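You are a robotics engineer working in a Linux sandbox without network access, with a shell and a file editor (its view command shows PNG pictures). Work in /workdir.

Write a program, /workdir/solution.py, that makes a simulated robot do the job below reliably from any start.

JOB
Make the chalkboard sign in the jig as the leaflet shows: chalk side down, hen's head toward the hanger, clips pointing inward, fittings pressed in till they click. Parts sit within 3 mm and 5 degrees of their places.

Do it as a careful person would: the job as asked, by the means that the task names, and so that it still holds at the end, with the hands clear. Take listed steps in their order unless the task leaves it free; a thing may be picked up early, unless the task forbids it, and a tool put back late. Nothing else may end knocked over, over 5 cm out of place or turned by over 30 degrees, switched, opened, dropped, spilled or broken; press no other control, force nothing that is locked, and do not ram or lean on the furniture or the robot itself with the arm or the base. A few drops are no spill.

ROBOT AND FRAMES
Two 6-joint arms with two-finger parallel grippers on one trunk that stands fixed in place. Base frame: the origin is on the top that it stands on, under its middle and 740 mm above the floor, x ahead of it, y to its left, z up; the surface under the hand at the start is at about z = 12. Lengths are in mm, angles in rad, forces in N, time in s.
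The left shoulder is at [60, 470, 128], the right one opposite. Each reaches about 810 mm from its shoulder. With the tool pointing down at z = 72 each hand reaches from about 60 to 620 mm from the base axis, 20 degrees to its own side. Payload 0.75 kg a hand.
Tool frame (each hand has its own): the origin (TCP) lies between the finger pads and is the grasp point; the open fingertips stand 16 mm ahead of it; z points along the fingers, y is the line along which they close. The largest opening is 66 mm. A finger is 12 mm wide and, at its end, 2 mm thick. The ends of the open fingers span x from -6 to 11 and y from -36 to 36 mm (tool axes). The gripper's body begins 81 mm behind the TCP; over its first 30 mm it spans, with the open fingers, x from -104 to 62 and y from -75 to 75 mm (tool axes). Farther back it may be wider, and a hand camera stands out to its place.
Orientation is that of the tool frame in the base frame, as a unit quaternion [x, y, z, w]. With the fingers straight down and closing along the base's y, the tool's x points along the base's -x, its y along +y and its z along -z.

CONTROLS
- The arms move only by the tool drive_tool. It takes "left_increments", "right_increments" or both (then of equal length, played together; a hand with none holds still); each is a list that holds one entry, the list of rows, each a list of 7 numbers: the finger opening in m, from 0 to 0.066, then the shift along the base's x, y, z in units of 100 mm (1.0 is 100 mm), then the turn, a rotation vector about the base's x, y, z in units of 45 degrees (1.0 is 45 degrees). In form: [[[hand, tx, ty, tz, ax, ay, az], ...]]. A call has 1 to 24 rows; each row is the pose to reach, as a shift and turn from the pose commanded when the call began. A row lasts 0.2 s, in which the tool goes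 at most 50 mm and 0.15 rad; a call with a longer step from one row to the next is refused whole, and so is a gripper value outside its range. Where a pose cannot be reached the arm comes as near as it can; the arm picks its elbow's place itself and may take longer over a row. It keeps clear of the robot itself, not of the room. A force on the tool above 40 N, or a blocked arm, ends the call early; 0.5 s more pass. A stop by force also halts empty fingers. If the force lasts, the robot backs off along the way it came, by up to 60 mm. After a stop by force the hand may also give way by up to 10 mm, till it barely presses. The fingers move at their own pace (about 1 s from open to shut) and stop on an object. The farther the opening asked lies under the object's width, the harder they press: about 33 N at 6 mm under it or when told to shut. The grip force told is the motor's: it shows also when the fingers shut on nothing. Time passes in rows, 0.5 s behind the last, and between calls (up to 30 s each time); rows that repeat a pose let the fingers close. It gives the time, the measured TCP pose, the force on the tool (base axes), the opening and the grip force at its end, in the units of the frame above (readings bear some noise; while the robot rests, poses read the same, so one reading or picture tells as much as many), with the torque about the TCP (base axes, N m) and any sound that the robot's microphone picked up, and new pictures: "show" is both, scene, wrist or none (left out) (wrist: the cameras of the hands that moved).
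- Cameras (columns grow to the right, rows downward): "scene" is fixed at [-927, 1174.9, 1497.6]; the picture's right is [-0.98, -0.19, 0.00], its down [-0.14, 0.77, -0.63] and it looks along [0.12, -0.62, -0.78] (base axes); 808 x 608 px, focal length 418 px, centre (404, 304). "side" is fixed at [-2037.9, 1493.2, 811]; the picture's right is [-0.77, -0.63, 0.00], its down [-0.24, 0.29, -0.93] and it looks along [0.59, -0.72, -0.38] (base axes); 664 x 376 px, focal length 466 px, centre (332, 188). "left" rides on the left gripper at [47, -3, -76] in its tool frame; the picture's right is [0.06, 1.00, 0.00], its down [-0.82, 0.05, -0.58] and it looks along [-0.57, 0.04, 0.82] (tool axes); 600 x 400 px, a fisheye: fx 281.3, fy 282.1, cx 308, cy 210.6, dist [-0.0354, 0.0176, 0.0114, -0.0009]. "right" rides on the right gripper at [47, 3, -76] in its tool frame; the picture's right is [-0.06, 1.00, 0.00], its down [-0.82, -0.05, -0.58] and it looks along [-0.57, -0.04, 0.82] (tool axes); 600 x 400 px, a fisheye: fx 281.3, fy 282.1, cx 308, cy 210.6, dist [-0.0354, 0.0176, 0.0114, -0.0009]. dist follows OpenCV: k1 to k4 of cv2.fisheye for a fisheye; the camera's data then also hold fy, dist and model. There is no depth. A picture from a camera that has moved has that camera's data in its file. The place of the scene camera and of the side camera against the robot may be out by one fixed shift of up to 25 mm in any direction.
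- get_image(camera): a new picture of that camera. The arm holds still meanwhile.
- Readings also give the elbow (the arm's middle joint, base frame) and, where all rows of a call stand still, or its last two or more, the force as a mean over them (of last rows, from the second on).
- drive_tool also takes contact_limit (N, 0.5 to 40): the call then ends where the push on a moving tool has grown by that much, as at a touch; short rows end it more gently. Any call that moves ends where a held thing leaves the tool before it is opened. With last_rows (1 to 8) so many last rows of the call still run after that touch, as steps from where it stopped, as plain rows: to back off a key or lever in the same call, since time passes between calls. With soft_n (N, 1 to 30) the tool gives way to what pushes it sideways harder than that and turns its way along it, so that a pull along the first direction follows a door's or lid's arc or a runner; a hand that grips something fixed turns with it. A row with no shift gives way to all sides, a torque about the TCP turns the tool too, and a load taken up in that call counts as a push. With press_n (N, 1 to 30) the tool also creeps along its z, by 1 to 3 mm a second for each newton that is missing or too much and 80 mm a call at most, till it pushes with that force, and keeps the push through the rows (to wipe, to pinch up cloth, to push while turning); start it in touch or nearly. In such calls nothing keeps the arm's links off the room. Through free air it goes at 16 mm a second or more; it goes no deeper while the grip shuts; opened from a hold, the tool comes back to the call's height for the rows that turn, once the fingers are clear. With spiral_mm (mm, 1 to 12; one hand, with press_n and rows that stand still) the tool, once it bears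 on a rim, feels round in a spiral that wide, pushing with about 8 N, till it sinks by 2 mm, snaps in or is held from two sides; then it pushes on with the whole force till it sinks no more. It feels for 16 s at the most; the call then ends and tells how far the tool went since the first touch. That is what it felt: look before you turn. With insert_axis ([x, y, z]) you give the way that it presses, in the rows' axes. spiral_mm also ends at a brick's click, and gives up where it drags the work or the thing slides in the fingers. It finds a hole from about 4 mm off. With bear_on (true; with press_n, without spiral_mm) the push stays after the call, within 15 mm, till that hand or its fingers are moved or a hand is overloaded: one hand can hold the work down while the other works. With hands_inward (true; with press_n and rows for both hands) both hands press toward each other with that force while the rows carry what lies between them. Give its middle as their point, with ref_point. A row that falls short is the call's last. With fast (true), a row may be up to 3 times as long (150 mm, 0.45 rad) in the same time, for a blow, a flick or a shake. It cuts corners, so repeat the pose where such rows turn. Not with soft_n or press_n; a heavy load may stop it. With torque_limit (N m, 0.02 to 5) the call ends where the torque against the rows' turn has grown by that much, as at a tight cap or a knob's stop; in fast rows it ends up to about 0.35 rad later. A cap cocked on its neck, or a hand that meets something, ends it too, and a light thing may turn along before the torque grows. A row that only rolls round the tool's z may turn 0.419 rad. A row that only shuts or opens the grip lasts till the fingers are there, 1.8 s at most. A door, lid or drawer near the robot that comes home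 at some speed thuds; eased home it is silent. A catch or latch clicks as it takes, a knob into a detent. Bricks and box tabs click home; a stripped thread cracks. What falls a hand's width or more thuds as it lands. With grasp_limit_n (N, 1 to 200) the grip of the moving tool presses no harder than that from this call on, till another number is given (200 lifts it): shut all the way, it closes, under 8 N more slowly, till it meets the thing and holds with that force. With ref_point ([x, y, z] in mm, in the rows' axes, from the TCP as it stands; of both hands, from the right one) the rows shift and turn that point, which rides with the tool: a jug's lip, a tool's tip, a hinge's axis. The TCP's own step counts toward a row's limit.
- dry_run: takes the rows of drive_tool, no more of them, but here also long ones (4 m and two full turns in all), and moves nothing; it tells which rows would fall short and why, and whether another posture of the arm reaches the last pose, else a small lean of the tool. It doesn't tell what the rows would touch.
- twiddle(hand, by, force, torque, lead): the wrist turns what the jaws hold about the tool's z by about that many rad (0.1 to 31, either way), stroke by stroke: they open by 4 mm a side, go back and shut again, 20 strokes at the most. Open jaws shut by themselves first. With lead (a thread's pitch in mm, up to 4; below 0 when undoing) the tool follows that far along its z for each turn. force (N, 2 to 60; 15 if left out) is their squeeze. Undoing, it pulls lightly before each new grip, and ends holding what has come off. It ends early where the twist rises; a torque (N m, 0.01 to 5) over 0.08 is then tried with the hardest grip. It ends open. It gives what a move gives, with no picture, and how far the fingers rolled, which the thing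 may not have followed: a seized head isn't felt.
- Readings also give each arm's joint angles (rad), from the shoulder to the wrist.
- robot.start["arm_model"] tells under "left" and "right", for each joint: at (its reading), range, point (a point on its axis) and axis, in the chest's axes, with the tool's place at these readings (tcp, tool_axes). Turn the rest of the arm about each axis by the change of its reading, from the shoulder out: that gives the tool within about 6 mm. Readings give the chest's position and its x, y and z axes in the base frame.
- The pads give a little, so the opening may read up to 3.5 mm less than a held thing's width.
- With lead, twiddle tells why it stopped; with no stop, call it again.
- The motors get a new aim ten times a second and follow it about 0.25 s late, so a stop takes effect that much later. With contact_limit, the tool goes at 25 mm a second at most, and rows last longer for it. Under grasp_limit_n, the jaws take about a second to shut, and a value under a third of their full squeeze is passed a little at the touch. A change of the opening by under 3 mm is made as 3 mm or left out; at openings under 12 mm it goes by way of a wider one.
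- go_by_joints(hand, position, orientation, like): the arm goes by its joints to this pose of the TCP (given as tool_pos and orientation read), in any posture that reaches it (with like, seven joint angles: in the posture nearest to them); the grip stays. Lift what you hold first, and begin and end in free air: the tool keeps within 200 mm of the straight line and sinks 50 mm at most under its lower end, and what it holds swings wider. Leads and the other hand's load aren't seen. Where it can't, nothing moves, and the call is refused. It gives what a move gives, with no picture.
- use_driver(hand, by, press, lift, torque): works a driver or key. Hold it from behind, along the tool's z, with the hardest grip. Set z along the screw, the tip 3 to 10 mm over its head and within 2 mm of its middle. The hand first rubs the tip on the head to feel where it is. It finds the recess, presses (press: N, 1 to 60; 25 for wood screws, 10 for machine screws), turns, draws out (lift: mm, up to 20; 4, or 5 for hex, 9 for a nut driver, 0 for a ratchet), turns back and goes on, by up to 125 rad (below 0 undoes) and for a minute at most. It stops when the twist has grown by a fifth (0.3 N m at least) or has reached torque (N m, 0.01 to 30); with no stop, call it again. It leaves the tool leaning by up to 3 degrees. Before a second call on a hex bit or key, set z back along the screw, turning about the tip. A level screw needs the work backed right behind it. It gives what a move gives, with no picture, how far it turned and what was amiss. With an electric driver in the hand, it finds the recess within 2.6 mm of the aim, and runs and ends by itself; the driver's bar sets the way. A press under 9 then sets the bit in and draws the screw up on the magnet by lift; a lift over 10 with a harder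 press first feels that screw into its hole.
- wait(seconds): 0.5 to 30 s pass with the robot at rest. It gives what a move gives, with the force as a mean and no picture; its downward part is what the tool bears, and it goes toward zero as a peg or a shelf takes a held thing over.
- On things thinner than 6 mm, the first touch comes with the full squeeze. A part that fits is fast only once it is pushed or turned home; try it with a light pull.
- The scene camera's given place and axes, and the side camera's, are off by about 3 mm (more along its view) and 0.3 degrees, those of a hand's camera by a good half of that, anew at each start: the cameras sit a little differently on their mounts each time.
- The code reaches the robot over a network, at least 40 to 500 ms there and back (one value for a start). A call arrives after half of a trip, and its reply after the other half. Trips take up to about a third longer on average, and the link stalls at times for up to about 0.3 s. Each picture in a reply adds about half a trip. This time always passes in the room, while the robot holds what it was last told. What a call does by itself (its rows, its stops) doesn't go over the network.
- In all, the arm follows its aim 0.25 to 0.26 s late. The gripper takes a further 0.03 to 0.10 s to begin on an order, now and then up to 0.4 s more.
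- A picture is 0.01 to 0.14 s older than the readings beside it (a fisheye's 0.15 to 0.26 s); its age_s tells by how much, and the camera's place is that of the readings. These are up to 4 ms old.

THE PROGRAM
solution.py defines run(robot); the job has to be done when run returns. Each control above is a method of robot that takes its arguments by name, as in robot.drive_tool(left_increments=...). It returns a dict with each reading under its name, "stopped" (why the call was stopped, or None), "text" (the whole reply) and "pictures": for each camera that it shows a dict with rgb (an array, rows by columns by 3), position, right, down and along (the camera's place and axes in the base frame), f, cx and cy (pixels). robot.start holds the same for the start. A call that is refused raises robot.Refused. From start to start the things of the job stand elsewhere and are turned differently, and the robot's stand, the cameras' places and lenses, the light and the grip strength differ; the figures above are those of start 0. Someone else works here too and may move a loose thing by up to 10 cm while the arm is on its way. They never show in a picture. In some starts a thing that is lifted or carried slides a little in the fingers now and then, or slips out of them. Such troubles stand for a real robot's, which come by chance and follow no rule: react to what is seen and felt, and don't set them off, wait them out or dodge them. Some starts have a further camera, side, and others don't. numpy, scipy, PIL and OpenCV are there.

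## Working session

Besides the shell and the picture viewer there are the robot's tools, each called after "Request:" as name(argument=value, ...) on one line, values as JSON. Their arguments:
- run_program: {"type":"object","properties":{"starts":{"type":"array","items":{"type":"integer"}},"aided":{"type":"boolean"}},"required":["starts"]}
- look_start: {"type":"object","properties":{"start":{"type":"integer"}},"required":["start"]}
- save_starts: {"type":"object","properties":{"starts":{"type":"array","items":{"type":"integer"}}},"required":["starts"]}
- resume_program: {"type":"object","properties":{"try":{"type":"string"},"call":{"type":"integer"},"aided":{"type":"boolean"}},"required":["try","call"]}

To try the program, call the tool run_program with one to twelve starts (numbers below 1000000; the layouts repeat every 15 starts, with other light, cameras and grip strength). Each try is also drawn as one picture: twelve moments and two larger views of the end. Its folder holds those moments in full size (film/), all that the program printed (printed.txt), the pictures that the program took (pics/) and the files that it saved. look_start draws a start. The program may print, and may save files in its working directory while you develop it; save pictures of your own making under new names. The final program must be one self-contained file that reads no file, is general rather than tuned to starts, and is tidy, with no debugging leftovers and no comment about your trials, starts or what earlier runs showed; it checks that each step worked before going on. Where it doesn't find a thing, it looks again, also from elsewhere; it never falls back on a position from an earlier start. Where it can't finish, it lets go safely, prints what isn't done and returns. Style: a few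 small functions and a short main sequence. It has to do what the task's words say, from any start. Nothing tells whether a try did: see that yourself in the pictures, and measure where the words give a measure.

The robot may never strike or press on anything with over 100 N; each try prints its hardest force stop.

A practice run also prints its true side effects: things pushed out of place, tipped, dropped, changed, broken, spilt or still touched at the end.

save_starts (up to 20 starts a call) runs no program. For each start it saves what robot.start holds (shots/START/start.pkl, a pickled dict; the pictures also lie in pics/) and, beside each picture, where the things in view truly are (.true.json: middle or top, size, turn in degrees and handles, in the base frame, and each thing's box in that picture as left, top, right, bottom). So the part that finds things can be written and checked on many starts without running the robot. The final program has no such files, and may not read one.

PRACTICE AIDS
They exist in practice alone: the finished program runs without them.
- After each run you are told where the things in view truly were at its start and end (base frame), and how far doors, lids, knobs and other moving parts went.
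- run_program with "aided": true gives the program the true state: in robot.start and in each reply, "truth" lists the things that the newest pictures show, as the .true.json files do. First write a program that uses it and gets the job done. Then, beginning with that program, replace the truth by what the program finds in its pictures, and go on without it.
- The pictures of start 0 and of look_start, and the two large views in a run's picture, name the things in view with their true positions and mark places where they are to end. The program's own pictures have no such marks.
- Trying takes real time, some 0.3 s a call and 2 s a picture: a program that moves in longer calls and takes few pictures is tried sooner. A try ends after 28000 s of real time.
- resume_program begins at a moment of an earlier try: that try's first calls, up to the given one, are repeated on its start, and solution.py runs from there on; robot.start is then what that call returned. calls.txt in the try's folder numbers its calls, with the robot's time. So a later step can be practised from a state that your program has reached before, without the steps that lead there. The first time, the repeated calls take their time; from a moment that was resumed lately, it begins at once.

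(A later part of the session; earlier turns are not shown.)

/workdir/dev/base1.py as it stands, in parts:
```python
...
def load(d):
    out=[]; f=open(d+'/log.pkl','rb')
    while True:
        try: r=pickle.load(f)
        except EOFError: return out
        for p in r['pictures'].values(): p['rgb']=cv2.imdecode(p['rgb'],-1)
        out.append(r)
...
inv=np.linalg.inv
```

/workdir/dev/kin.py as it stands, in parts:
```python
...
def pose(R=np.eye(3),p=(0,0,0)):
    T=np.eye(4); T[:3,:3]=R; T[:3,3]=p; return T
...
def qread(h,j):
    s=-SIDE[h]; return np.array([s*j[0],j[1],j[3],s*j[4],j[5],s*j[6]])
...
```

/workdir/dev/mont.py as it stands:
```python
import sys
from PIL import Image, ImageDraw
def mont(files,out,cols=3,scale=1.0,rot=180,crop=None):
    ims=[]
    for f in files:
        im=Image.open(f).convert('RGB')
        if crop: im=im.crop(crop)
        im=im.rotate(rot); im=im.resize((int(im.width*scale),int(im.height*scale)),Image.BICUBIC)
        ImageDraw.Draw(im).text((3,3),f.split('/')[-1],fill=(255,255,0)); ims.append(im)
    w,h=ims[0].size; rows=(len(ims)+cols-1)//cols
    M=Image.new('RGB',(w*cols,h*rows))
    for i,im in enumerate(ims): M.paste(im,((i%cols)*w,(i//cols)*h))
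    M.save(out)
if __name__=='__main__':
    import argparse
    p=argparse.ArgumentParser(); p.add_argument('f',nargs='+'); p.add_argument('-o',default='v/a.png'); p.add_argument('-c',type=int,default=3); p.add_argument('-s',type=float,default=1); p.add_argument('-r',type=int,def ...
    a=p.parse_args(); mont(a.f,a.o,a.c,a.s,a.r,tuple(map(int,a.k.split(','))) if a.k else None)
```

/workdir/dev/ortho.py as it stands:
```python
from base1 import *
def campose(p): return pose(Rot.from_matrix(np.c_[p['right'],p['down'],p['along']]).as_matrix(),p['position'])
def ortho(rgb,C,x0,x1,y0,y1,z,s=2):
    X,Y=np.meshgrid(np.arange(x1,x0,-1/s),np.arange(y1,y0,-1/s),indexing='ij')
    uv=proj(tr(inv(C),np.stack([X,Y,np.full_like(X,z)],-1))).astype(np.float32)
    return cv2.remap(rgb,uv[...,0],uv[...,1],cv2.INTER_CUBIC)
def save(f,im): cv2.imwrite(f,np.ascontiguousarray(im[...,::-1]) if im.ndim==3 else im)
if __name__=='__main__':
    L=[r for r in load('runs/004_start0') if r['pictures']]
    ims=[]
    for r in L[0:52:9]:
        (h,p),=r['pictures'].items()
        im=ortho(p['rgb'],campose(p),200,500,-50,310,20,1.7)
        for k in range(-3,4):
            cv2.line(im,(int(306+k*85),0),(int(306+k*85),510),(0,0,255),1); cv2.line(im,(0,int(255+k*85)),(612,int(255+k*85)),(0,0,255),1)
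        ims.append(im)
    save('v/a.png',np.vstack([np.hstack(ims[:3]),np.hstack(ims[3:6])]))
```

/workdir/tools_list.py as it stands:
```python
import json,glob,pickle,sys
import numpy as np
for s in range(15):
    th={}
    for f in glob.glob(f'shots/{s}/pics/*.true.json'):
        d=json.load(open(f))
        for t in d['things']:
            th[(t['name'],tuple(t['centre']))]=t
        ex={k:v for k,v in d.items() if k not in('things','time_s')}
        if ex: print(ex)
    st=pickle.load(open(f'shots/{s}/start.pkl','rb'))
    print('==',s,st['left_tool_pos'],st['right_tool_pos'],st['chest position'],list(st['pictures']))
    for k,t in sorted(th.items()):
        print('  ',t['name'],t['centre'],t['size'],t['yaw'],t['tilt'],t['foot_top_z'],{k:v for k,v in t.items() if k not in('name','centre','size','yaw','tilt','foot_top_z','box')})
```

```bash
cd /workdir && python3 tools_list.py; ls v; ls shots/0 shots/0/pics
```

```text
== 0 [364.0, 204.0, 216.8] [285.7, -42.8, 237.2] [0.2, 0.1, 127.8] ['scene', 'right', 'left', 'side']
   bow tie joiner [102.0, -245.0, 11.0] [39.0, 39.0, 21.0] 71.0 0 [0.0, 21.0] {}
   bow tie joiner [168.0, 118.0, 11.0] [39.0, 39.0, 21.0] 172.0 0 [0.0, 21.0] {}
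   bow tie joiner [201.0, -307.0, 11.0] [39.0, 39.0, 21.0] 153.0 0 [0.0, 21.0] {}
   bow tie joiner [393.0, -370.0, 11.0] [39.0, 39.0, 21.0] 75.0 0 [0.0, 21.0] {}
   hanger rail [465.0, 405.0, 11.0] [209.0, 38.0, 22.0] -87.0 0 [0.0, 22.0] {}
   hen chalkboard [475.0, -185.0, 78.0] [204.0, 144.0, 4.0] -90.0 90 [6.0, 150.0] {}
   leaflet [634.0, 130.0, 133.0] [420.0, 193.0, 265.0] -90.0 0 [0.0, 265.0] {}
   long rail [203.0, 437.0, 11.0] [269.0, 38.0, 22.0] 91.0 0 [0.0, 22.0] {}
   long rail [345.0, 469.0, 11.0] [269.0, 38.0, 22.0] -78.0 0 [0.0, 22.0] {}
   orange pumpkin slat [305.0, -413.0, 78.0] [82.0, 6.0, 141.0] 0.0 0 [7.0, 148.0] {}
   picture hanger [491.0, -48.0, 11.0] [55.0, 13.0, 21.0] -172.0 0 [0.0, 21.0] {}
   retaining clip [170.0, -176.0, 7.0] [14.0, 32.0, 23.0] 88.0 90 [0.0, 14.0] {}
   retaining clip [425.0, -169.0, 7.0] [14.0, 32.0, 23.0] -53.0 90 [0.0, 14.0] {}
   retaining clip [427.0, -246.0, 7.0] [14.0, 32.0, 23.0] -25.0 90 [0.0, 14.0] {}
   retaining clip [600.0, -115.0, 7.0] [14.0, 32.0, 23.0] 79.0 90 [0.0, 14.0] {}
   short rail [560.0, 490.0, 11.0] [209.0, 38.0, 22.0] -105.0 0 [0.0, 22.0] {}
== 1 [348.4, 54.3, 215.9] [343.9, -302.6, 239.5] [0.1, 0.1, 127.9] ['scene', 'right', 'left', 'side']
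   bow tie joiner [184.0, -20.0, 11.0] [39.0, 39.0, 21.0] -64.0 0 [0.0, 21.0] {}
   bow tie joiner [429.0, -226.0, 11.0] [39.0, 39.0, 21.0] -67.0 0 [0.0, 21.0] {}
   bow tie joiner [433.0, -449.0, 11.0] [39.0, 39.0, 21.0] 129.0 0 [0.0, 21.0] {}
   bow tie joiner [599.0, -338.0, 11.0] [39.0, 39.0, 21.0] -136.0 0 [0.0, 21.0] {}
   cream pumpkin slat [305.0, -554.0, 78.0] [82.0, 6.0, 141.0] 0.0 0 [7.0, 148.0] {}
   hanger rail [481.0, 297.0, 11.0] [209.0, 38.0, 22.0] 94.0 0 [0.0, 22.0] {}
   hen chalkboard [475.0, -285.0, 78.0] [204.0, 144.0, 4.0] -90.0 90 [6.0, 150.0] {}
   long rail [172.0, 251.0, 11.0] [269.0, 38.0, 22.0] 88.0 0 [0.0, 22.0] {}
   long rail [401.0, 362.0, 11.0] [269.0, 38.0, 22.0] -92.0 0 [0.0, 22.0] {}
   orange pumpkin slat [305.0, -513.0, 78.0] [82.0, 6.0, 141.0] 0.0 0 [7.0, 148.0] {}
   picture hanger [420.0, -304.0, 13.0] [55.0, 13.0, 21.0] -16.0 7 [-1.0, 27.0] {}
   retaining clip [108.0, -235.0, 7.0] [14.0, 32.0, 23.0] 66.0 90 [0.0, 14.0] {}
   retaining clip [109.0, -174.0, 7.0] [14.0, 32.0, 23.0] 100.0 90 [0.0, 14.0] {}
   retaining clip [276.0, -463.0, 7.0] [14.0, 32.0, 23.0] -176.0 90 [0.0, 14.0] {}
   retaining clip [631.0, -239.0, 7.0] [14.0, 32.0, 23.0] -141.0 90 [0.0, 14.0] {}
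   short rail [257.0, 324.0, 11.0] [209.0, 38.0, 22.0] -102.0 0 [0.0, 22.0] {}
== 2 [343.6, 79.6, 215.9] [294.8, -195.6, 308.9] [-0.1, 0.1, 128.1] ['scene', 'right', 'left', 'side']
   bow tie joiner [122.0, -9.0, 11.0] [39.0, 39.0, 21.0] 1.0 0 [0.0, 21.0] {}
   bow tie joiner [195.0, -282.0, 11.0] [39.0, 39.0, 21.0] 35.0 0 [0.0, 21.0] {}
   bow tie joiner [322.0, -424.0, 11.0] [39.0, 39.0, 21.0] 140.0 0 [0.0, 21.0] {}
   bow tie joiner [409.0, -146.0, 9.0] [39.0, 39.0, 21.0] 127.0 90 [-19.0, 36.0] {}
   hanger rail [593.0, 361.0, 11.0] [209.0, 38.0, 22.0] 3.0 0 [0.0, 22.0] {}
   hen chalkboard [475.0, -285.0, 78.0] [204.0, 144.0, 4.0] -90.0 90 [6.0, 150.0] {}
   leaflet [619.0, 59.0, 133.0] [420.0, 193.0, 265.0] -88.0 0 [0.0, 265.0] {}
   long rail [248.0, 367.0, 11.0] [269.0, 38.0, 22.0] -88.0 0 [0.0, 22.0] {}
   long rail [344.0, 341.0, 11.0] [269.0, 38.0, 22.0] -80.0 0 [0.0, 22.0] {}
   orange pumpkin slat [305.0, -513.0, 78.0] [82.0, 6.0, 141.0] 0.0 0 [7.0, 148.0] {}
   picture hanger [484.0, -150.0, 11.0] [55.0, 13.0, 21.0] -132.0 180 [0.0, 21.0] {}
   retaining clip [184.0, -44.0, 7.0] [14.0, 32.0, 23.0] 42.0 90 [0.0, 14.0] {}
   retaining clip [241.0, -449.0, 16.0] [14.0, 32.0, 23.0] 3.0 90 [0.0, 32.0] {}
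   retaining clip [282.0, -136.0, 7.0] [14.0, 32.0, 23.0] -65.0 90 [0.0, 14.0] {}
   retaining clip [598.0, -183.0, 7.0] [14.0, 32.0, 23.0] 127.0 90 [0.0, 14.0] {}
   short rail [78.0, 216.0, 11.0] [209.0, 38.0, 22.0] 138.0 0 [0.0, 22.0] {}
== 3 [342.5, 83.2, 215.5] [358.3, -213.1, 217.6] [0.1, -0.0, 127.8] ['scene', 'right', 'left', 'side']
   bow tie joiner [90.0, -300.0, 11.0] [39.0, 39.0, 21.0] 42.0 0 [0.0, 21.0] {}
   bow tie joiner [132.0, -20.0, 11.0] [39.0, 39.0, 21.0] -140.0 0 [0.0, 21.0] {}
   bow tie joiner [340.0, -142.0, 15.0] [39.0, 39.0, 21.0] -114.0 6 [2.0, 28.0] {}
   bow tie joiner [472.0, -324.0, 11.0] [39.0, 39.0, 21.0] -29.0 0 [0.0, 21.0] {}
   hanger rail [507.0, 340.0, 11.0] [209.0, 38.0, 22.0] 12.0 0 [0.0, 22.0] {}
   hen chalkboard [425.0, -285.0, 78.0] [204.0, 144.0, 4.0] -90.0 90 [6.0, 150.0] {}
   leaflet [566.0, 44.0, 133.0] [420.0, 193.0, 265.0] -87.0 0 [0.0, 265.0] {}
   long rail [46.0, 234.0, 11.0] [269.0, 38.0, 22.0] 57.0 0 [0.0, 22.0] {}
   long rail [331.0, 379.0, 11.0] [269.0, 38.0, 22.0] -89.0 0 [0.0, 22.0] {}
   orange pumpkin slat [255.0, -520.0, 78.0] [82.0, 6.0, 141.0] 0.0 6 [7.0, 148.0] {}
   picture hanger [64.0, -208.0, 11.0] [55.0, 13.0, 21.0] -39.0 0 [0.0, 21.0] {}
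   retaining clip [155.0, -350.0, 7.0] [14.0, 32.0, 23.0] 76.0 90 [0.0, 14.0] {}
   retaining clip [366.0, -365.0, 7.0] [14.0, 32.0, 23.0] -156.0 90 [0.0, 14.0] {}
   retaining clip [490.0, -202.0, 7.0] [14.0, 32.0, 23.0] 81.0 90 [0.0, 14.0] {}
   retaining clip [562.0, -263.0, 7.0] [14.0, 32.0, 23.0] -76.0 90 [0.0, 14.0] {}
   short rail [237.0, 401.0, 11.0] [209.0, 38.0, 22.0] 86.0 0 [0.0, 22.0] {}
== 4 [366.6, 200.1, 216.8] [341.0, -89.2, 216.1] [-0.0, 0.0, 128.0] ['scene', 'right', 'left', 'side']
   bow tie joiner [81.0, -209.0, 11.0] [39.0, 39.0, 21.0] -174.0 0 [0.0, 21.0] {}
   bow tie joiner [92.0, -86.0, 11.0] [39.0, 39.0, 21.0] -69.0 0 [0.0, 21.0] {}
   bow tie joiner [183.0, -161.0, 11.0] [39.0, 39.0, 21.0] 100.0 180 [0.0, 21.0] {}
   bow tie joiner [407.0, -135.0, 11.0] [39.0, 39.0, 21.0] -56.0 0 [0.0, 21.0] {}
   hanger rail [528.0, 387.0, 11.0] [209.0, 38.0, 22.0] -67.0 0 [0.0, 22.0] {}
   hen chalkboard [475.0, -285.0, 78.0] [204.0, 144.0, 4.0] -90.0 90 [6.0, 150.0] {}
   leaflet [615.0, 43.0, 133.0] [420.0, 193.0, 265.0] -90.0 0 [0.0, 265.0] {}
   long rail [276.0, 380.0, 11.0] [269.0, 38.0, 22.0] 103.0 0 [0.0, 22.0] {}
   long rail [399.0, 380.0, 11.0] [269.0, 38.0, 22.0] -90.0 0 [0.0, 22.0] {}
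   orange pumpkin slat [305.0, -513.0, 78.0] [82.0, 6.0, 141.0] 0.0 0 [7.0, 148.0] {}
   picture hanger [111.0, -11.0, 11.0] [55.0, 13.0, 21.0] -137.0 0 [0.0, 21.0] {}
   retaining clip [100.0, -271.0, 7.0] [14.0, 32.0, 23.0] 20.0 90 [0.0, 14.0] {}
   retaining clip [345.0, -132.0, 7.0] [14.0, 32.0, 23.0] -123.0 90 [0.0, 14.0] {}
   retaining clip [542.0, -338.0, 7.0] [14.0, 32.0, 23.0] 11.0 90 [0.0, 14.0] {}
   retaining clip [665.0, -217.0, 7.0] [14.0, 32.0, 23.0] -92.0 90 [0.0, 14.0] {}
   short rail [77.0, 228.0, 11.0] [209.0, 38.0, 22.0] 133.0 0 [0.0, 22.0] {}
== 5 [321.8, 340.8, 307.0] [394.8, -609.6, 206.2] [0.0, 0.0, 127.9] ['scene', 'right', 'left', 'side']
   bow tie joiner [116.0, 10.0, 11.0] [39.0, 39.0, 21.0] 73.0 0 [0.0, 21.0] {}
   bow tie joiner [205.0, 62.0, 11.0] [39.0, 39.0, 21.0] 154.0 0 [0.0, 21.0] {}
   bow tie joiner [502.0, 7.0, 9.0] [39.0, 39.0, 21.0] -110.0 90 [-19.0, 36.0] {}
   bow tie joiner [551.0, -240.0, 11.0] [39.0, 39.0, 21.0] 39.0 0 [0.0, 21.0] {}
   cream pumpkin slat [305.0, -636.0, 78.0] [82.0, 6.0, 141.0] 0.0 0 [7.0, 148.0] {}
   hanger rail [509.0, 378.0, 11.0] [209.0, 38.0, 22.0] -81.0 0 [0.0, 22.0] {}
   hen chalkboard [475.0, -285.0, 78.0] [204.0, 144.0, 4.0] -90.0 90 [6.0, 150.0] {}
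   long rail [127.0, 269.0, 11.0] [269.0, 38.0, 22.0] -137.0 0 [0.0, 22.0] {}
   long rail [387.0, 356.0, 11.0] [269.0, 38.0, 22.0] -95.0 0 [0.0, 22.0] {}
   orange pumpkin slat [305.0, -595.0, 78.0] [82.0, 6.0, 141.0] 0.0 0 [7.0, 148.0] {}
   picture hanger [209.0, -425.0, 11.0] [55.0, 13.0, 21.0] -12.0 0 [0.0, 21.0] {}
   retaining clip [179.0, -106.0, 7.0] [14.0, 32.0, 23.0] 120.0 90 [0.0, 14.0] {}
   retaining clip [409.0, -461.0, 7.0] [14.0, 32.0, 23.0] 97.0 90 [0.0, 14.0] {}
   retaining clip [444.0, -221.0, 8.0] [14.0, 32.0, 23.0] -21.0 31 [-10.0, 26.0] {}
   short rail [306.0, 310.0, 11.0] [209.0, 38.0, 22.0] -91.0 0 [0.0, 22.0] {}
   threaded post [425.0, -650.0, 83.0] [19.0, 19.0, 153.0] -90.0 0 [6.0, 159.0] {}
== 6 [364.7, 272.9, 217.7] [347.1, -61.7, 215.5] [0.1, -0.0, 128.0] ['scene', 'right', 'left', 'side']
   bow tie joiner [119.0, 22.0, 11.0] [39.0, 39.0, 21.0] -143.0 0 [0.0, 21.0] {}
   bow tie joiner [346.0, -330.0, 7.0] [39.0, 39.0, 21.0] 115.0 56 [-21.0, 36.0] {}
   bow tie joiner [418.0, -223.0, 11.0] [39.0, 39.0, 21.0] 0.0 0 [0.0, 21.0] {}
   bow tie joiner [424.0, -135.0, 11.0] [39.0, 39.0, 21.0] 139.0 0 [0.0, 21.0] {}
   hanger rail [570.0, 495.0, 11.0] [209.0, 38.0, 22.0] 123.0 0 [0.0, 22.0] {}
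   hen chalkboard [475.0, -185.0, 78.0] [204.0, 144.0, 4.0] -90.0 90 [6.0, 150.0] {}
   leaflet [599.0, 152.0, 133.0] [420.0, 193.0, 265.0] -87.0 0 [0.0, 265.0] {}
   long rail [211.0, 491.0, 11.0] [269.0, 38.0, 22.0] -96.0 0 [0.0, 22.0] {}
   long rail [390.0, 439.0, 11.0] [269.0, 38.0, 22.0] -88.0 0 [0.0, 22.0] {}
   orange pumpkin slat [305.0, -413.0, 78.0] [82.0, 6.0, 141.0] 0.0 0 [7.0, 148.0] {}
   picture hanger [608.0, -189.0, 11.0] [55.0, 13.0, 21.0] 80.0 0 [0.0, 21.0] {}
   retaining clip [64.0, -183.0, 7.0] [14.0, 32.0, 23.0] -104.0 90 [0.0, 14.0] {}
   retaining clip [112.0, -221.0, 7.0] [14.0, 32.0, 23.0] 66.0 90 [0.0, 14.0] {}
   retaining clip [136.0, -324.0, 7.0] [14.0, 32.0, 23.0] 132.0 90 [0.0, 14.0] {}
   retaining clip [544.0, -100.0, 7.0] [14.0, 32.0, 23.0] 108.0 90 [0.0, 14.0] {}
   short rail [300.0, 436.0, 11.0] [209.0, 38.0, 22.0] -82.0 0 [0.0, 22.0] {}
== 7 [329.1, 126.4, 240.0] [327.5, -131.4, 216.7] [-0.0, 0.1, 128.0] ['scene', 'right', 'left', 'side']
   bow tie joiner [59.0, -231.0, 11.0] [39.0, 39.0, 21.0] -10.0 0 [0.0, 21.0] {}
   bow tie joiner [200.0, -165.0, 9.0] [39.0, 39.0, 21.0] -158.0 90 [-19.0, 36.0] {}
   bow tie joiner [201.0, -422.0, 11.0] [39.0, 39.0, 21.0] 6.0 180 [0.0, 21.0] {}
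   bow tie joiner [564.0, -221.0, 11.0] [39.0, 39.0, 21.0] -175.0 0 [0.0, 21.0] {}
   cream pumpkin slat [305.0, -554.0, 78.0] [82.0, 6.0, 141.0] 0.0 0 [7.0, 148.0] {}
   hanger rail [456.0, 381.0, 11.0] [209.0, 38.0, 22.0] -64.0 0 [0.0, 22.0] {}
   hen chalkboard [475.0, -285.0, 78.0] [204.0, 144.0, 4.0] -90.0 90 [6.0, 150.0] {}
   leaflet [634.0, 30.0, 133.0] [420.0, 193.0, 265.0] -90.0 0 [0.0, 265.0] {}
   long rail [120.0, 34.0, 11.0] [269.0, 38.0, 22.0] -88.0 0 [0.0, 22.0] {}
   long rail [345.0, 372.0, 11.0] [269.0, 38.0, 22.0] -85.0 0 [0.0, 22.0] {}
   orange pumpkin slat [305.0, -513.0, 78.0] [82.0, 6.0, 141.0] 0.0 0 [7.0, 148.0] {}
   picture hanger [424.0, -202.0, 11.0] [55.0, 13.0, 21.0] 128.0 0 [0.0, 21.0] {}
   retaining clip [189.0, -38.0, 7.0] [14.0, 32.0, 23.0] -115.0 90 [0.0, 14.0] {}
   retaining clip [216.0, -453.0, 7.0] [14.0, 32.0, 23.0] 35.0 90 [0.0, 14.0] {}
   retaining clip [526.0, -109.0, 7.0] [14.0, 32.0, 23.0] -69.0 90 [0.0, 14.0] {}
   short rail [248.0, 318.0, 11.0] [209.0, 38.0, 22.0] 80.0 0 [0.0, 22.0] {}
== 8 [307.2, 430.9, 329.4] [395.6, -470.9, 203.4] [0.1, 0.0, 128.0] ['scene', 'right', 'left', 'side']
   bow tie joiner [51.0, -115.0, 11.0] [39.0, 39.0, 21.0] -102.0 0 [0.0, 21.0] {}
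   bow tie joiner [64.0, -331.0, 11.0] [39.0, 39.0, 21.0] -10.0 0 [0.0, 21.0] {}
   bow tie joiner [154.0, 18.0, 11.0] [39.0, 39.0, 21.0] -21.0 0 [0.0, 21.0] {}
   bow tie joiner [386.0, -25.0, 11.0] [39.0, 39.0, 21.0] 86.0 0 [0.0, 21.0] {}
   hanger rail [6.0, 249.0, 11.0] [209.0, 38.0, 22.0] 66.0 0 [0.0, 22.0] {}
   hen chalkboard [425.0, -135.0, 78.0] [204.0, 144.0, 4.0] -90.0 90 [6.0, 150.0] {}
   long rail [205.0, 519.0, 11.0] [269.0, 38.0, 22.0] -88.0 0 [0.0, 22.0] {}
   long rail [511.0, 547.0, 11.0] [269.0, 38.0, 22.0] -61.0 0 [0.0, 22.0] {}
   orange pumpkin slat [256.0, -451.0, 78.0] [82.0, 6.0, 141.0] 0.0 5 [7.0, 148.0] {}
   picture hanger [503.0, -247.0, 11.0] [55.0, 13.0, 21.0] -145.0 0 [0.0, 21.0] {}
   retaining clip [87.0, 124.0, 7.0] [14.0, 32.0, 23.0] 5.0 90 [0.0, 14.0] {}
   retaining clip [122.0, 175.0, 7.0] [14.0, 32.0, 23.0] -95.0 90 [0.0, 14.0] {}
   retaining clip [380.0, -169.0, 7.0] [14.0, 32.0, 23.0] 4.0 90 [0.0, 14.0] {}
   retaining clip [420.0, -296.0, 7.0] [14.0, 32.0, 23.0] -169.0 90 [0.0, 14.0] {}
   short rail [359.0, 516.0, 11.0] [209.0, 38.0, 22.0] -98.0 0 [0.0, 22.0] {}
   threaded post [375.0, -500.0, 83.0] [19.0, 19.0, 153.0] -90.0 0 [6.0, 159.0] {}
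== 9 [337.5, 101.8, 216.5] [309.8, -168.5, 254.3] [-0.0, 0.1, 127.9] ['scene', 'right', 'left', 'side']
   bow tie joiner [118.0, -280.0, 11.0] [39.0, 39.0, 21.0] 77.0 0 [0.0, 21.0] {}
   bow tie joiner [191.0, -402.0, 11.0] [39.0, 39.0, 21.0] -120.0 0 [0.0, 21.0] {}
   bow tie joiner [212.0, -141.0, 11.0] [39.0, 39.0, 21.0] -53.0 0 [0.0, 21.0] {}
   bow tie joiner [392.0, -427.0, 13.0] [39.0, 39.0, 21.0] -138.0 12 [-3.0, 29.0] {}
   cream pumpkin slat [305.0, -554.0, 78.0] [82.0, 6.0, 141.0] 0.0 0 [7.0, 148.0] {}
   hanger rail [444.0, 305.0, 11.0] [209.0, 38.0, 22.0] -91.0 0 [0.0, 22.0] {}
   hen chalkboard [475.0, -285.0, 78.0] [204.0, 144.0, 4.0] -90.0 90 [6.0, 150.0] {}
   leaflet [593.0, 81.0, 133.0] [420.0, 193.0, 265.0] -92.0 0 [0.0, 265.0] {}
   long rail [59.0, 222.0, 11.0] [269.0, 38.0, 22.0] 64.0 0 [0.0, 22.0] {}
   long rail [387.0, 355.0, 11.0] [269.0, 38.0, 22.0] -90.0 0 [0.0, 22.0] {}
   orange pumpkin slat [305.0, -513.0, 78.0] [82.0, 6.0, 141.0] 0.0 0 [7.0, 148.0] {}
   picture hanger [270.0, -463.0, 11.0] [55.0, 13.0, 21.0] -43.0 0 [0.0, 21.0] {}
   retaining clip [276.0, -141.0, 7.0] [14.0, 32.0, 23.0] 160.0 90 [0.0, 14.0] {}
   retaining clip [413.0, -275.0, 7.0] [14.0, 32.0, 23.0] 147.0 90 [0.0, 14.0] {}
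   retaining clip [455.0, -157.0, 12.0] [14.0, 32.0, 23.0] -150.0 180 [0.0, 23.0] {}
   short rail [223.0, 301.0, 11.0] [209.0, 38.0, 22.0] -110.0 0 [0.0, 22.0] {}
== 10 [330.8, 122.6, 267.0] [308.2, -171.5, 251.1] [0.1, 0.1, 128.0] ['scene', 'right', 'left', 'side']
   bow tie joiner [87.0, -187.0, 11.0] [39.0, 39.0, 21.0] 78.0 0 [0.0, 21.0] {}
   bow tie joiner [363.0, -435.0, 11.0] [39.0, 39.0, 21.0] 25.0 0 [0.0, 21.0] {}
   bow tie joiner [422.0, -175.0, 11.0] [39.0, 39.0, 21.0] -155.0 0 [0.0, 21.0] {}
   bow tie joiner [432.0, -377.0, 11.0] [39.0, 39.0, 21.0] -45.0 0 [0.0, 21.0] {}
   cream pumpkin slat [305.0, -554.0, 78.0] [82.0, 6.0, 141.0] 0.0 0 [7.0, 148.0] {}
   hanger rail [502.0, 350.0, 11.0] [209.0, 38.0, 22.0] 70.0 0 [0.0, 22.0] {}
   hen chalkboard [475.0, -285.0, 78.0] [204.0, 144.0, 4.0] -90.0 90 [6.0, 150.0] {}
   leaflet [630.0, 14.0, 133.0] [420.0, 193.0, 265.0] -90.0 0 [0.0, 265.0] {}
   long rail [200.0, 239.0, 11.0] [269.0, 38.0, 22.0] 74.0 0 [0.0, 22.0] {}
   long rail [377.0, 377.0, 11.0] [269.0, 38.0, 22.0] -91.0 0 [0.0, 22.0] {}
   orange pumpkin slat [305.0, -513.0, 78.0] [82.0, 6.0, 141.0] 0.0 0 [7.0, 148.0] {}
   picture hanger [210.0, -473.0, 11.0] [55.0, 13.0, 21.0] 112.0 0 [0.0, 21.0] {}
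   retaining clip [107.0, -331.0, 7.0] [14.0, 32.0, 23.0] 146.0 90 [0.0, 14.0] {}
   retaining clip [138.0, -132.0, 7.0] [14.0, 32.0, 23.0] 71.0 90 [0.0, 14.0] {}
   retaining clip [499.0, -25.0, 7.0] [14.0, 32.0, 23.0] 72.0 90 [0.0, 14.0] {}
   short rail [306.0, 386.0, 11.0] [209.0, 38.0, 22.0] -96.0 0 [0.0, 22.0] {}
== 11 [333.3, 114.2, 216.4] [317.4, -155.6, 276.9] [-0.1, -0.1, 127.9] ['scene', 'right', 'left', 'side']
   bow tie joiner [165.0, -276.0, 11.0] [39.0, 39.0, 21.0] 85.0 0 [0.0, 21.0] {}
   bow tie joiner [205.0, -27.0, 11.0] [39.0, 39.0, 21.0] -113.0 0 [0.0, 21.0] {}
   bow tie joiner [304.0, -445.0, 11.0] [39.0, 39.0, 21.0] 154.0 180 [0.0, 21.0] {}
   bow tie joiner [479.0, -462.0, 11.0] [39.0, 39.0, 21.0] -12.0 0 [0.0, 21.0] {}
   hanger rail [560.0, 317.0, 11.0] [209.0, 38.0, 22.0] -128.0 0 [0.0, 22.0] {}
   hen chalkboard [475.0, -285.0, 78.0] [204.0, 144.0, 4.0] -90.0 90 [6.0, 150.0] {}
   leaflet [609.0, -67.0, 133.0] [420.0, 193.0, 265.0] -89.0 0 [0.0, 265.0] {}
   long rail [280.0, 399.0, 11.0] [269.0, 38.0, 22.0] -110.0 0 [0.0, 22.0] {}
   long rail [393.0, 339.0, 11.0] [269.0, 38.0, 22.0] -89.0 0 [0.0, 22.0] {}
   orange pumpkin slat [305.0, -513.0, 78.0] [82.0, 6.0, 141.0] 0.0 0 [7.0, 148.0] {}
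   picture hanger [376.0, -285.0, 17.0] [55.0, 13.0, 21.0] -90.0 0 [6.0, 27.0] {}
   retaining clip [133.0, -337.0, 7.0] [14.0, 32.0, 23.0] 148.0 90 [0.0, 14.0] {}
   retaining clip [439.0, -201.0, 7.0] [14.0, 32.0, 23.0] 54.0 90 [0.0, 14.0] {}
   retaining clip [445.0, -160.0, 7.0] [14.0, 32.0, 23.0] -19.0 90 [0.0, 14.0] {}
   retaining clip [446.0, -404.0, 7.0] [14.0, 32.0, 23.0] -65.0 90 [0.0, 14.0] {}
   short rail [108.0, 241.0, 11.0] [209.0, 38.0, 22.0] 95.0 0 [0.0, 22.0] {}
== 12 [305.9, 177.6, 251.5] [320.7, -147.1, 217.1] [0.1, 0.2, 127.8] ['scene', 'right', 'left', 'side']
   bow tie joiner [270.0, -444.0, 11.0] [39.0, 39.0, 21.0] -130.0 0 [0.0, 21.0] {}
   bow tie joiner [342.0, -142.0, 15.0] [39.0, 39.0, 21.0] -144.0 16 [-1.0, 31.0] {}
   bow tie joiner [393.0, -503.0, 11.0] [39.0, 39.0, 21.0] 107.0 0 [0.0, 21.0] {}
   bow tie joiner [424.0, -344.0, 11.0] [39.0, 39.0, 21.0] 30.0 0 [0.0, 21.0] {}
   hanger rail [601.0, 358.0, 11.0] [209.0, 38.0, 22.0] -142.0 0 [0.0, 22.0] {}
   hen chalkboard [475.0, -285.0, 78.0] [204.0, 144.0, 4.0] -90.0 90 [6.0, 150.0] {}
   leaflet [634.0, 30.0, 133.0] [420.0, 193.0, 265.0] -90.0 0 [0.0, 265.0] {}
   long rail [117.0, 232.0, 11.0] [269.0, 38.0, 22.0] -92.0 0 [0.0, 22.0] {}
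   long rail [385.0, 358.0, 11.0] [269.0, 38.0, 22.0] -91.0 0 [0.0, 22.0] {}
   orange pumpkin slat [305.0, -513.0, 78.0] [82.0, 6.0, 141.0] 0.0 0 [7.0, 148.0] {}
   picture hanger [72.0, -225.0, 11.0] [55.0, 13.0, 21.0] 110.0 0 [0.0, 21.0] {}
   retaining clip [140.0, 46.0, 7.0] [14.0, 32.0, 23.0] -126.0 90 [0.0, 14.0] {}
   retaining clip [422.0, -267.0, 7.0] [14.0, 32.0, 23.0] -88.0 90 [0.0, 14.0] {}
   retaining clip [523.0, -11.0, 7.0] [14.0, 32.0, 23.0] -53.0 90 [0.0, 14.0] {}
   retaining clip [560.0, -252.0, 7.0] [14.0, 32.0, 23.0] 180.0 90 [0.0, 14.0] {}
   short rail [214.0, 306.0, 11.0] [209.0, 38.0, 22.0] -84.0 0 [0.0, 22.0] {}
== 13 [327.7, 129.6, 241.9] [329.4, -126.1, 258.4] [0.0, -0.2, 128.0] ['scene', 'right', 'left', 'side']
   bow tie joiner [171.0, -35.0, 11.0] [39.0, 39.0, 21.0] 34.0 0 [0.0, 21.0] {}
   bow tie joiner [203.0, -184.0, 9.0] [39.0, 39.0, 21.0] -111.0 90 [-19.0, 36.0] {}
   bow tie joiner [408.0, -481.0, 11.0] [39.0, 39.0, 21.0] -91.0 0 [0.0, 21.0] {}
   bow tie joiner [434.0, -228.0, 11.0] [39.0, 39.0, 21.0] -170.0 0 [0.0, 21.0] {}
   hanger rail [537.0, 423.0, 11.0] [209.0, 38.0, 22.0] 95.0 0 [0.0, 22.0] {}
   hen chalkboard [475.0, -285.0, 78.0] [204.0, 144.0, 4.0] -90.0 90 [6.0, 150.0] {}
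   leaflet [621.0, 62.0, 133.0] [420.0, 193.0, 265.0] -93.0 0 [0.0, 265.0] {}
   long rail [261.0, 348.0, 11.0] [269.0, 38.0, 22.0] -82.0 0 [0.0, 22.0] {}
   long rail [392.0, 404.0, 11.0] [269.0, 38.0, 22.0] -103.0 0 [0.0, 22.0] {}
   orange pumpkin slat [305.0, -513.0, 78.0] [82.0, 6.0, 141.0] 0.0 0 [7.0, 148.0] {}
   picture hanger [520.0, -253.0, 11.0] [55.0, 13.0, 21.0] -47.0 0 [0.0, 21.0] {}
   retaining clip [86.0, -147.0, 7.0] [14.0, 32.0, 23.0] 141.0 90 [0.0, 14.0] {}
   retaining clip [212.0, -143.0, 7.0] [14.0, 32.0, 23.0] -166.0 90 [0.0, 14.0] {}
   retaining clip [456.0, -140.0, 7.0] [14.0, 32.0, 23.0] 63.0 90 [0.0, 14.0] {}
   short rail [140.0, 257.0, 11.0] [209.0, 38.0, 22.0] 115.0 0 [0.0, 22.0] {}
== 14 [382.7, 281.6, 217.1] [350.2, -43.8, 215.4] [-0.1, -0.0, 128.2] ['scene', 'right', 'left', 'side']
   bow tie joiner [50.0, -231.0, 11.0] [39.0, 39.0, 21.0] -91.0 0 [0.0, 21.0] {}
   bow tie joiner [156.0, 61.0, 11.0] [39.0, 39.0, 21.0] -135.0 0 [0.0, 21.0] {}
   bow tie joiner [373.0, -382.0, 9.0] [39.0, 39.0, 21.0] 152.0 90 [-19.0, 36.0] {}
   bow tie joiner [601.0, -255.0, 11.0] [39.0, 39.0, 21.0] 14.0 0 [0.0, 21.0] {}
   hanger rail [490.0, 381.0, 11.0] [209.0, 38.0, 22.0] 133.0 0 [0.0, 22.0] {}
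   hen chalkboard [425.0, -285.0, 78.0] [204.0, 144.0, 4.0] -90.0 90 [6.0, 150.0] {}
   leaflet [584.0, 30.0, 133.0] [420.0, 193.0, 265.0] -90.0 0 [0.0, 265.0] {}
   long rail [201.0, 364.0, 11.0] [269.0, 38.0, 22.0] -90.0 0 [0.0, 22.0] {}
   long rail [308.0, 370.0, 11.0] [269.0, 38.0, 22.0] 80.0 0 [0.0, 22.0] {}
   picture hanger [9.0, -99.0, 11.0] [55.0, 13.0, 21.0] 1.0 0 [0.0, 21.0] {}
   retaining clip [73.0, -300.0, 7.0] [14.0, 32.0, 23.0] 92.0 90 [0.0, 14.0] {}
   retaining clip [431.0, -159.0, 7.0] [14.0, 32.0, 23.0] -125.0 90 [0.0, 14.0] {}
   retaining clip [457.0, -74.0, 7.0] [14.0, 32.0, 23.0] -4.0 90 [0.0, 14.0] {}
   retaining clip [482.0, -233.0, 7.0] [14.0, 32.0, 23.0] 6.0 90 [0.0, 14.0] {}
   short rail [74.0, 216.0, 11.0] [209.0, 38.0, 22.0] 67.0 0 [0.0, 22.0] {}
a.png
b.png
obs.pkl
views0.pkl
shots/0:
pics
start.pkl

shots/0/pics:
000_left.json
000_left.png
000_left.true.json
000_right.json
000_right.png
000_right.true.json
000_scene.json
000_scene.png
000_scene.true.json
000_side.json
000_side.png
000_side.true.json
```

```bash
cd /workdir && ls runs/003_start0/pics/*.png | head -50; ls runs/006_start0/pics/*.png | head -50; ls runs/002_start0/pics/*.png | head -40; cat dev/t5.py; cat solution.py
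```

```text
runs/003_start0/pics/000_left.png
runs/003_start0/pics/000_right.png
runs/003_start0/pics/000_scene.png
runs/003_start0/pics/000_side.png
runs/003_start0/pics/003_right.png
runs/003_start0/pics/007_right.png
runs/003_start0/pics/011_right.png
runs/003_start0/pics/016_right.png
runs/003_start0/pics/020_right.png
runs/003_start0/pics/026_right.png
runs/003_start0/pics/030_right.png
runs/003_start0/pics/035_right.png
runs/003_start0/pics/040_left.png
runs/003_start0/pics/044_left.png
runs/003_start0/pics/048_left.png
runs/003_start0/pics/051_left.png
runs/003_start0/pics/056_left.png
runs/003_start0/pics/060_left.png
runs/003_start0/pics/064_left.png
runs/003_start0/pics/067_left.png
runs/003_start0/pics/071_left.png
runs/003_start0/pics/075_left.png
runs/006_start0/pics/000_left.png
runs/006_start0/pics/000_right.png
runs/006_start0/pics/000_scene.png
runs/006_start0/pics/000_side.png
runs/006_start0/pics/005_right.png
runs/006_start0/pics/010_right.png
runs/006_start0/pics/015_right.png
runs/006_start0/pics/020_right.png
runs/006_start0/pics/025_right.png
runs/006_start0/pics/030_right.png
runs/006_start0/pics/035_right.png
runs/006_start0/pics/040_right.png
runs/006_start0/pics/045_right.png
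runs/006_start0/pics/053_right.png
runs/006_start0/pics/058_right.png
runs/006_start0/pics/063_right.png
runs/006_start0/pics/068_right.png
runs/006_start0/pics/075_left.png
runs/006_start0/pics/080_left.png
runs/006_start0/pics/085_left.png
runs/006_start0/pics/091_left.png
runs/006_start0/pics/096_left.png
runs/006_start0/pics/102_left.png
runs/006_start0/pics/108_left.png
runs/006_start0/pics/114_left.png
runs/006_start0/pics/118_left.png
runs/006_start0/pics/122_scene.png
runs/006_start0/pics/123_side.png
runs/006_start0/pics/126_right.png
runs/006_start0/pics/129_right.png
runs/006_start0/pics/131_right.png
runs/006_start0/pics/135_right.png
runs/002_start0/pics/000_left.png
runs/002_start0/pics/000_right.png
runs/002_start0/pics/000_scene.png
runs/002_start0/pics/000_side.png
runs/002_start0/pics/003_left.png
runs/002_start0/pics/006_left.png
runs/002_start0/pics/008_left.png
runs/002_start0/pics/011_left.png
runs/002_start0/pics/013_left.png
runs/002_start0/pics/015_left.png
runs/002_start0/pics/018_left.png
runs/002_start0/pics/020_left.png
runs/002_start0/pics/022_left.png
runs/002_start0/pics/023_scene.png
from geofit import *
# camera place relative to the tool reading
for s in(0,1,8):
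    E={h:[] for h in SIDE}
    for r in load(f'runs/004_start{s}'):
        for h,p in r['pictures'].items():
            st=r['state']; T=pose(Rot.from_quat(st[h+'_orientation']).as_matrix(),st[h+'_tool_pos']); A=inv(T)@campose(p)
            E[h].append(np.r_[A[:3,3],1000*Rot.from_matrix(A[:3,:3]@CAM[h][:3,:3].T).as_rotvec(),T[:3,3]-fk(h,qread(h,st[h+'_joint angles']))[:3,3]])
    for h in SIDE: print(s,h,np.mean(E[h],0).round(2),np.std(E[h],0).round(2))
def finger(g,w,k):
    return np.array([[x,k*(w/2+y),z] for z,xs,ys in((16,g[0:2],g[2:4]),(-12,g[4:6],g[6:8])) for x in xs for y in ys])
def fing(g,w): return [finger(g,w,1),finger(g,w,-1)]
g0=np.array([-5,5,0,1.5,-15,12,2,16.]); 
views=[dict(rgb=p['rgb'],h=h,w=r['state']['left_gripper_width'],id=0) for r in load('runs/005_start0') for h,p in r['pictures'].items()][:7]
n=0
for s in range(15):
    d=pickle.load(open(f'shots/{s}/start.pkl','rb'))
    for h in SIDE: views.append(dict(rgb=d['pictures'][h]['rgb'],h=h,w=66.1,id=n)); n+=1
z=np.r_[g0,np.zeros(3*n)]
for L in(10,8,6,4,3,2,2):
    ob=[]
    for v in views:
        S=Shape(fing(z[:8],v['w']),1.5); A=inv(pose(p=z[8+3*v['id']:11+3*v['id']])@CAM[v['h']]); i,out=S.outline(inv(A)[:3,3]); k=S.P[i,2]>-8; i=i[k]; out=out[k]
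        uv=proj(tr(A,S.P[i])); nn=proj(tr(A,S.P[i]+.2*out))-uv; nn/=np.linalg.norm(nn,axis=1,keepdims=True)
        s=np.arange(-L-1,L+1.01,.5); pr=sample(cv2.GaussianBlur(v['rgb'].astype(np.float32).mean(2),(0,0),.6),uv[:,None]+nn[:,None]*s[:,None])
        gr=(pr[:,2:]-pr[:,:-2]); k=gr[:,1:-1].argmax(1)+1; r=np.arange(len(k)); a,b,c=gr[r,k-1],gr[r,k],gr[r,k+1]
        off=s[k+1]+np.clip(.25*(a-c)/np.minimum(a-2*b+c,-1e-6),-.5,.5); ok=(b>9)&(abs(off)<L)&(pr[:,0]<70)
        ob.append((S,i[ok],nn[ok],(uv+nn*off[:,None])[ok]))
    def res(z):
        o=[]
        for v,(S,i,nn,m) in zip(views,ob):
            W=np.vstack(fing(z[:8],v['w'])); P=W[S.ia[i]]+(W[S.ib[i]]-W[S.ia[i]])*S.f[i,None]
            o.append(((proj(tr(inv(CAM[v['h']]),P-z[8+3*v['id']:11+3*v['id']]))-m)*nn).sum(1))
        return np.concatenate(o+[z[8:]*.05])
    sol=least_squares(res,z,loss='soft_l1',f_scale=.5,max_nfev=5); z=sol.x
print(z[:8].round(2),np.median(abs(sol.fun))); print(z[8:].reshape(-1,6).round(1))
ims=[]
for v in views[0],views[5],views[8],views[14]:
    im=cv2.resize(v['rgb'],None,fx=1.5,fy=1.5); im=(255*(im/255)**.6).astype(np.uint8); A=inv(pose(p=z[8+3*v['id']:11+3*v['id']])@CAM[v['h']]); w=v['w']; g=z[:8]
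    sec=[(16,g[0:2],g[2:4]),(-12,g[4:6],g[6:8]),(-30,(-23,17),(3,22)),(-40,(-26,22),(4,25)),(-72,(-26,19),(4,26))]
    for k in(1,-1):
      for a,b in zip(sec,sec[1:]):
        S=Shape([np.array([[x,k*(w/2+y),zz] for zz,xs,ys in(a,b) for x in xs for y in ys])],1)
        for u in proj(tr(A,S.P[S.outline(inv(A)[:3,3])[0]]))*1.5: cv2.circle(im,(int(u[0]),int(u[1])),1,(0,255,255),-1)
    ims.append(im)
save('v/a.png',np.vstack([np.hstack(ims[:2]),np.hstack(ims[2:])]))
import sys; sys.path.insert(0,'/workdir/dev')
from base1 import *
def run(robot):
    t0=time.time()
    b=B(robot); rad=np.radians
    def look(h,c,yaw,tilt,d,up=110):
        R=Rz(rad(yaw))@Ry(-rad(tilt))@DOWN
        T=pose(R,np.array(c)-R@[-(d-16)*.4,0,d]); U=T.copy(); U[2,3]=max(up,U[2,3])
        if ik(h,T) is None or ik(h,U) is None: print('skip',c,yaw,tilt); return
        b.jmove(h,U,hold=0); b.lmove(h,T,hold=2); b.pic(h); b.lmove(h,U,hold=0)
    h='right'
    b.lmove(h,pose(DOWN,[220,-176,230]))
    for yaw,tilt in((-30,0),(60,25),(150,20),(200,0),(100,35)): look(h,[170,-176,7],yaw,tilt,34)
    for yaw,tilt in((26,30),(116,30),(70,0),(200,0)): look(h,[102,-245,12],yaw,tilt,38)
    b.lmove(h,pose(b.cmd[h][:3,:3],[180,-220,220]))
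    for c,yaw,tilt,d in(([300,-185,16],0,0,200),([300,-185,16],90,0,200),([475,-260,60],60,10,170),([475,-185,60],110,0,170),([475,-185,60],160,0,160),([475,-100,60],-30,0,170)): look(h,c,yaw,tilt,d,220)
    b.jmove(h,pose(DOWN,[300,-400,280]))
    h='left'
    for yaw,tilt in((-90,25),(-40,25),(-170,0)): look(h,[168,118,12],yaw,tilt,38)
    b.lmove(h,pose(b.cmd[h][:3,:3],[300,200,150]))
    for c,yaw,tilt,d in(([345,469,11],-170,0,70),([370,360,11],-150,10,45),([370,360,11],100,15,45),([465,405,11],-165,0,70),([465,405,11],0,0,70),([345,469,11],10,0,100)): look(h,c,yaw,tilt,d,150)
    b.jmove(h,pose(DOWN,[300,300,180]))
    for c in('scene','side'): b.pic(c)
    # each hand looks at the other
    b.jmove('right',pose(Rz(rad(90))@Ry(-rad(60))@DOWN,[270,-20,230]),hold=2)
    for yaw in(0,-90,-180):
        b.jmove(h,pose(Rz(rad(yaw))@DOWN,[270,200,90]),hold=2); b.pic('right')
    b.jmove(h,pose(Rz(rad(-90))@DOWN,[270,200,90]),hold=2); b.grip(h,4); b.pic('right')
    print('wall',time.time()-t0)
```

```bash
cd /workdir && P=runs/006_start0/pics; python3 dev/mont.py $P/005_right.png $P/030_right.png $P/053_right.png $P/063_right.png $P/091_left.png $P/102_left.png -c 3 -s 0.9
```

```text
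(no output)
```

View /workdir/v/a.png

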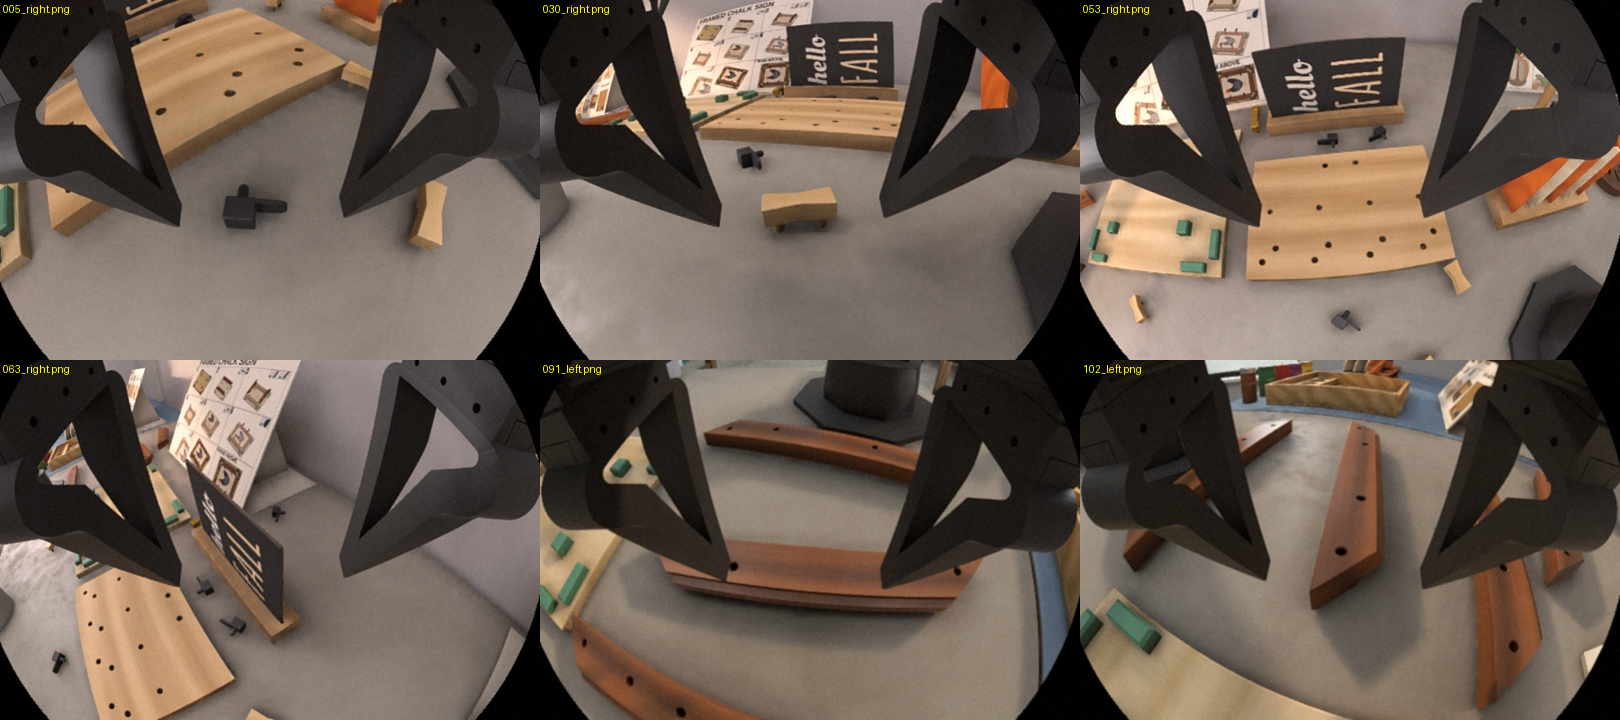

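```bash
cd /workdir && cat > dev/t6.py <<'E'
from ortho import *
np.set_printoptions(linewidth=200,suppress=True)
for h in SIDE:
    E=[]
    for s in range(15):
        d=pickle.load(open(f'shots/{s}/start.pkl','rb'))
        T=pose(Rot.from_quat(d[h+'_orientation']).as_matrix(),d[h+'_tool_pos']); A=inv(T)@campose(d['pictures'][h])
        E.append(np.r_[A[:3,3],Rot.from_matrix(A[:3,:3]).as_rotvec()])
    print(h,np.mean(E,0).round(4),np.std(E,0).round(4))
print({k:v for k,v in d.items() if k not in('pictures','text','arm_model')}); print({k:v for k,v in d['pictures']['left'].items() if k!='rgb'})
L=load('runs/005_start0')
for r in L[20:75]:
    if r['call'][0]=='drive_tool':
        h='left' if 'left_increments' in r['call'][1] else 'right'
        q=qread(h,r[h+'_joint angles']); qc=ik(h,r['cmd'][h])
        print(h[0],r['cmd'][h][:3,3].round(1),np.array(r[h+'_tool_pos']),((qc-q)*1000).round(0),r[h+'_contact_force'])
E
PYTHONPATH=dev python3 dev/t6.py
```

```text
Traceback (most recent call last):
  File "/workdir/dev/t6.py", line 1, in <module>
    from ortho import *
  File "/workdir/dev/ortho.py", line 1, in <module>
    from base1 import *
  File "/workdir/dev/base1.py", line 1, in <module>
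    import numpy as np, pickle, cv2, time
ModuleNotFoundError: No module named 'cv2'
```

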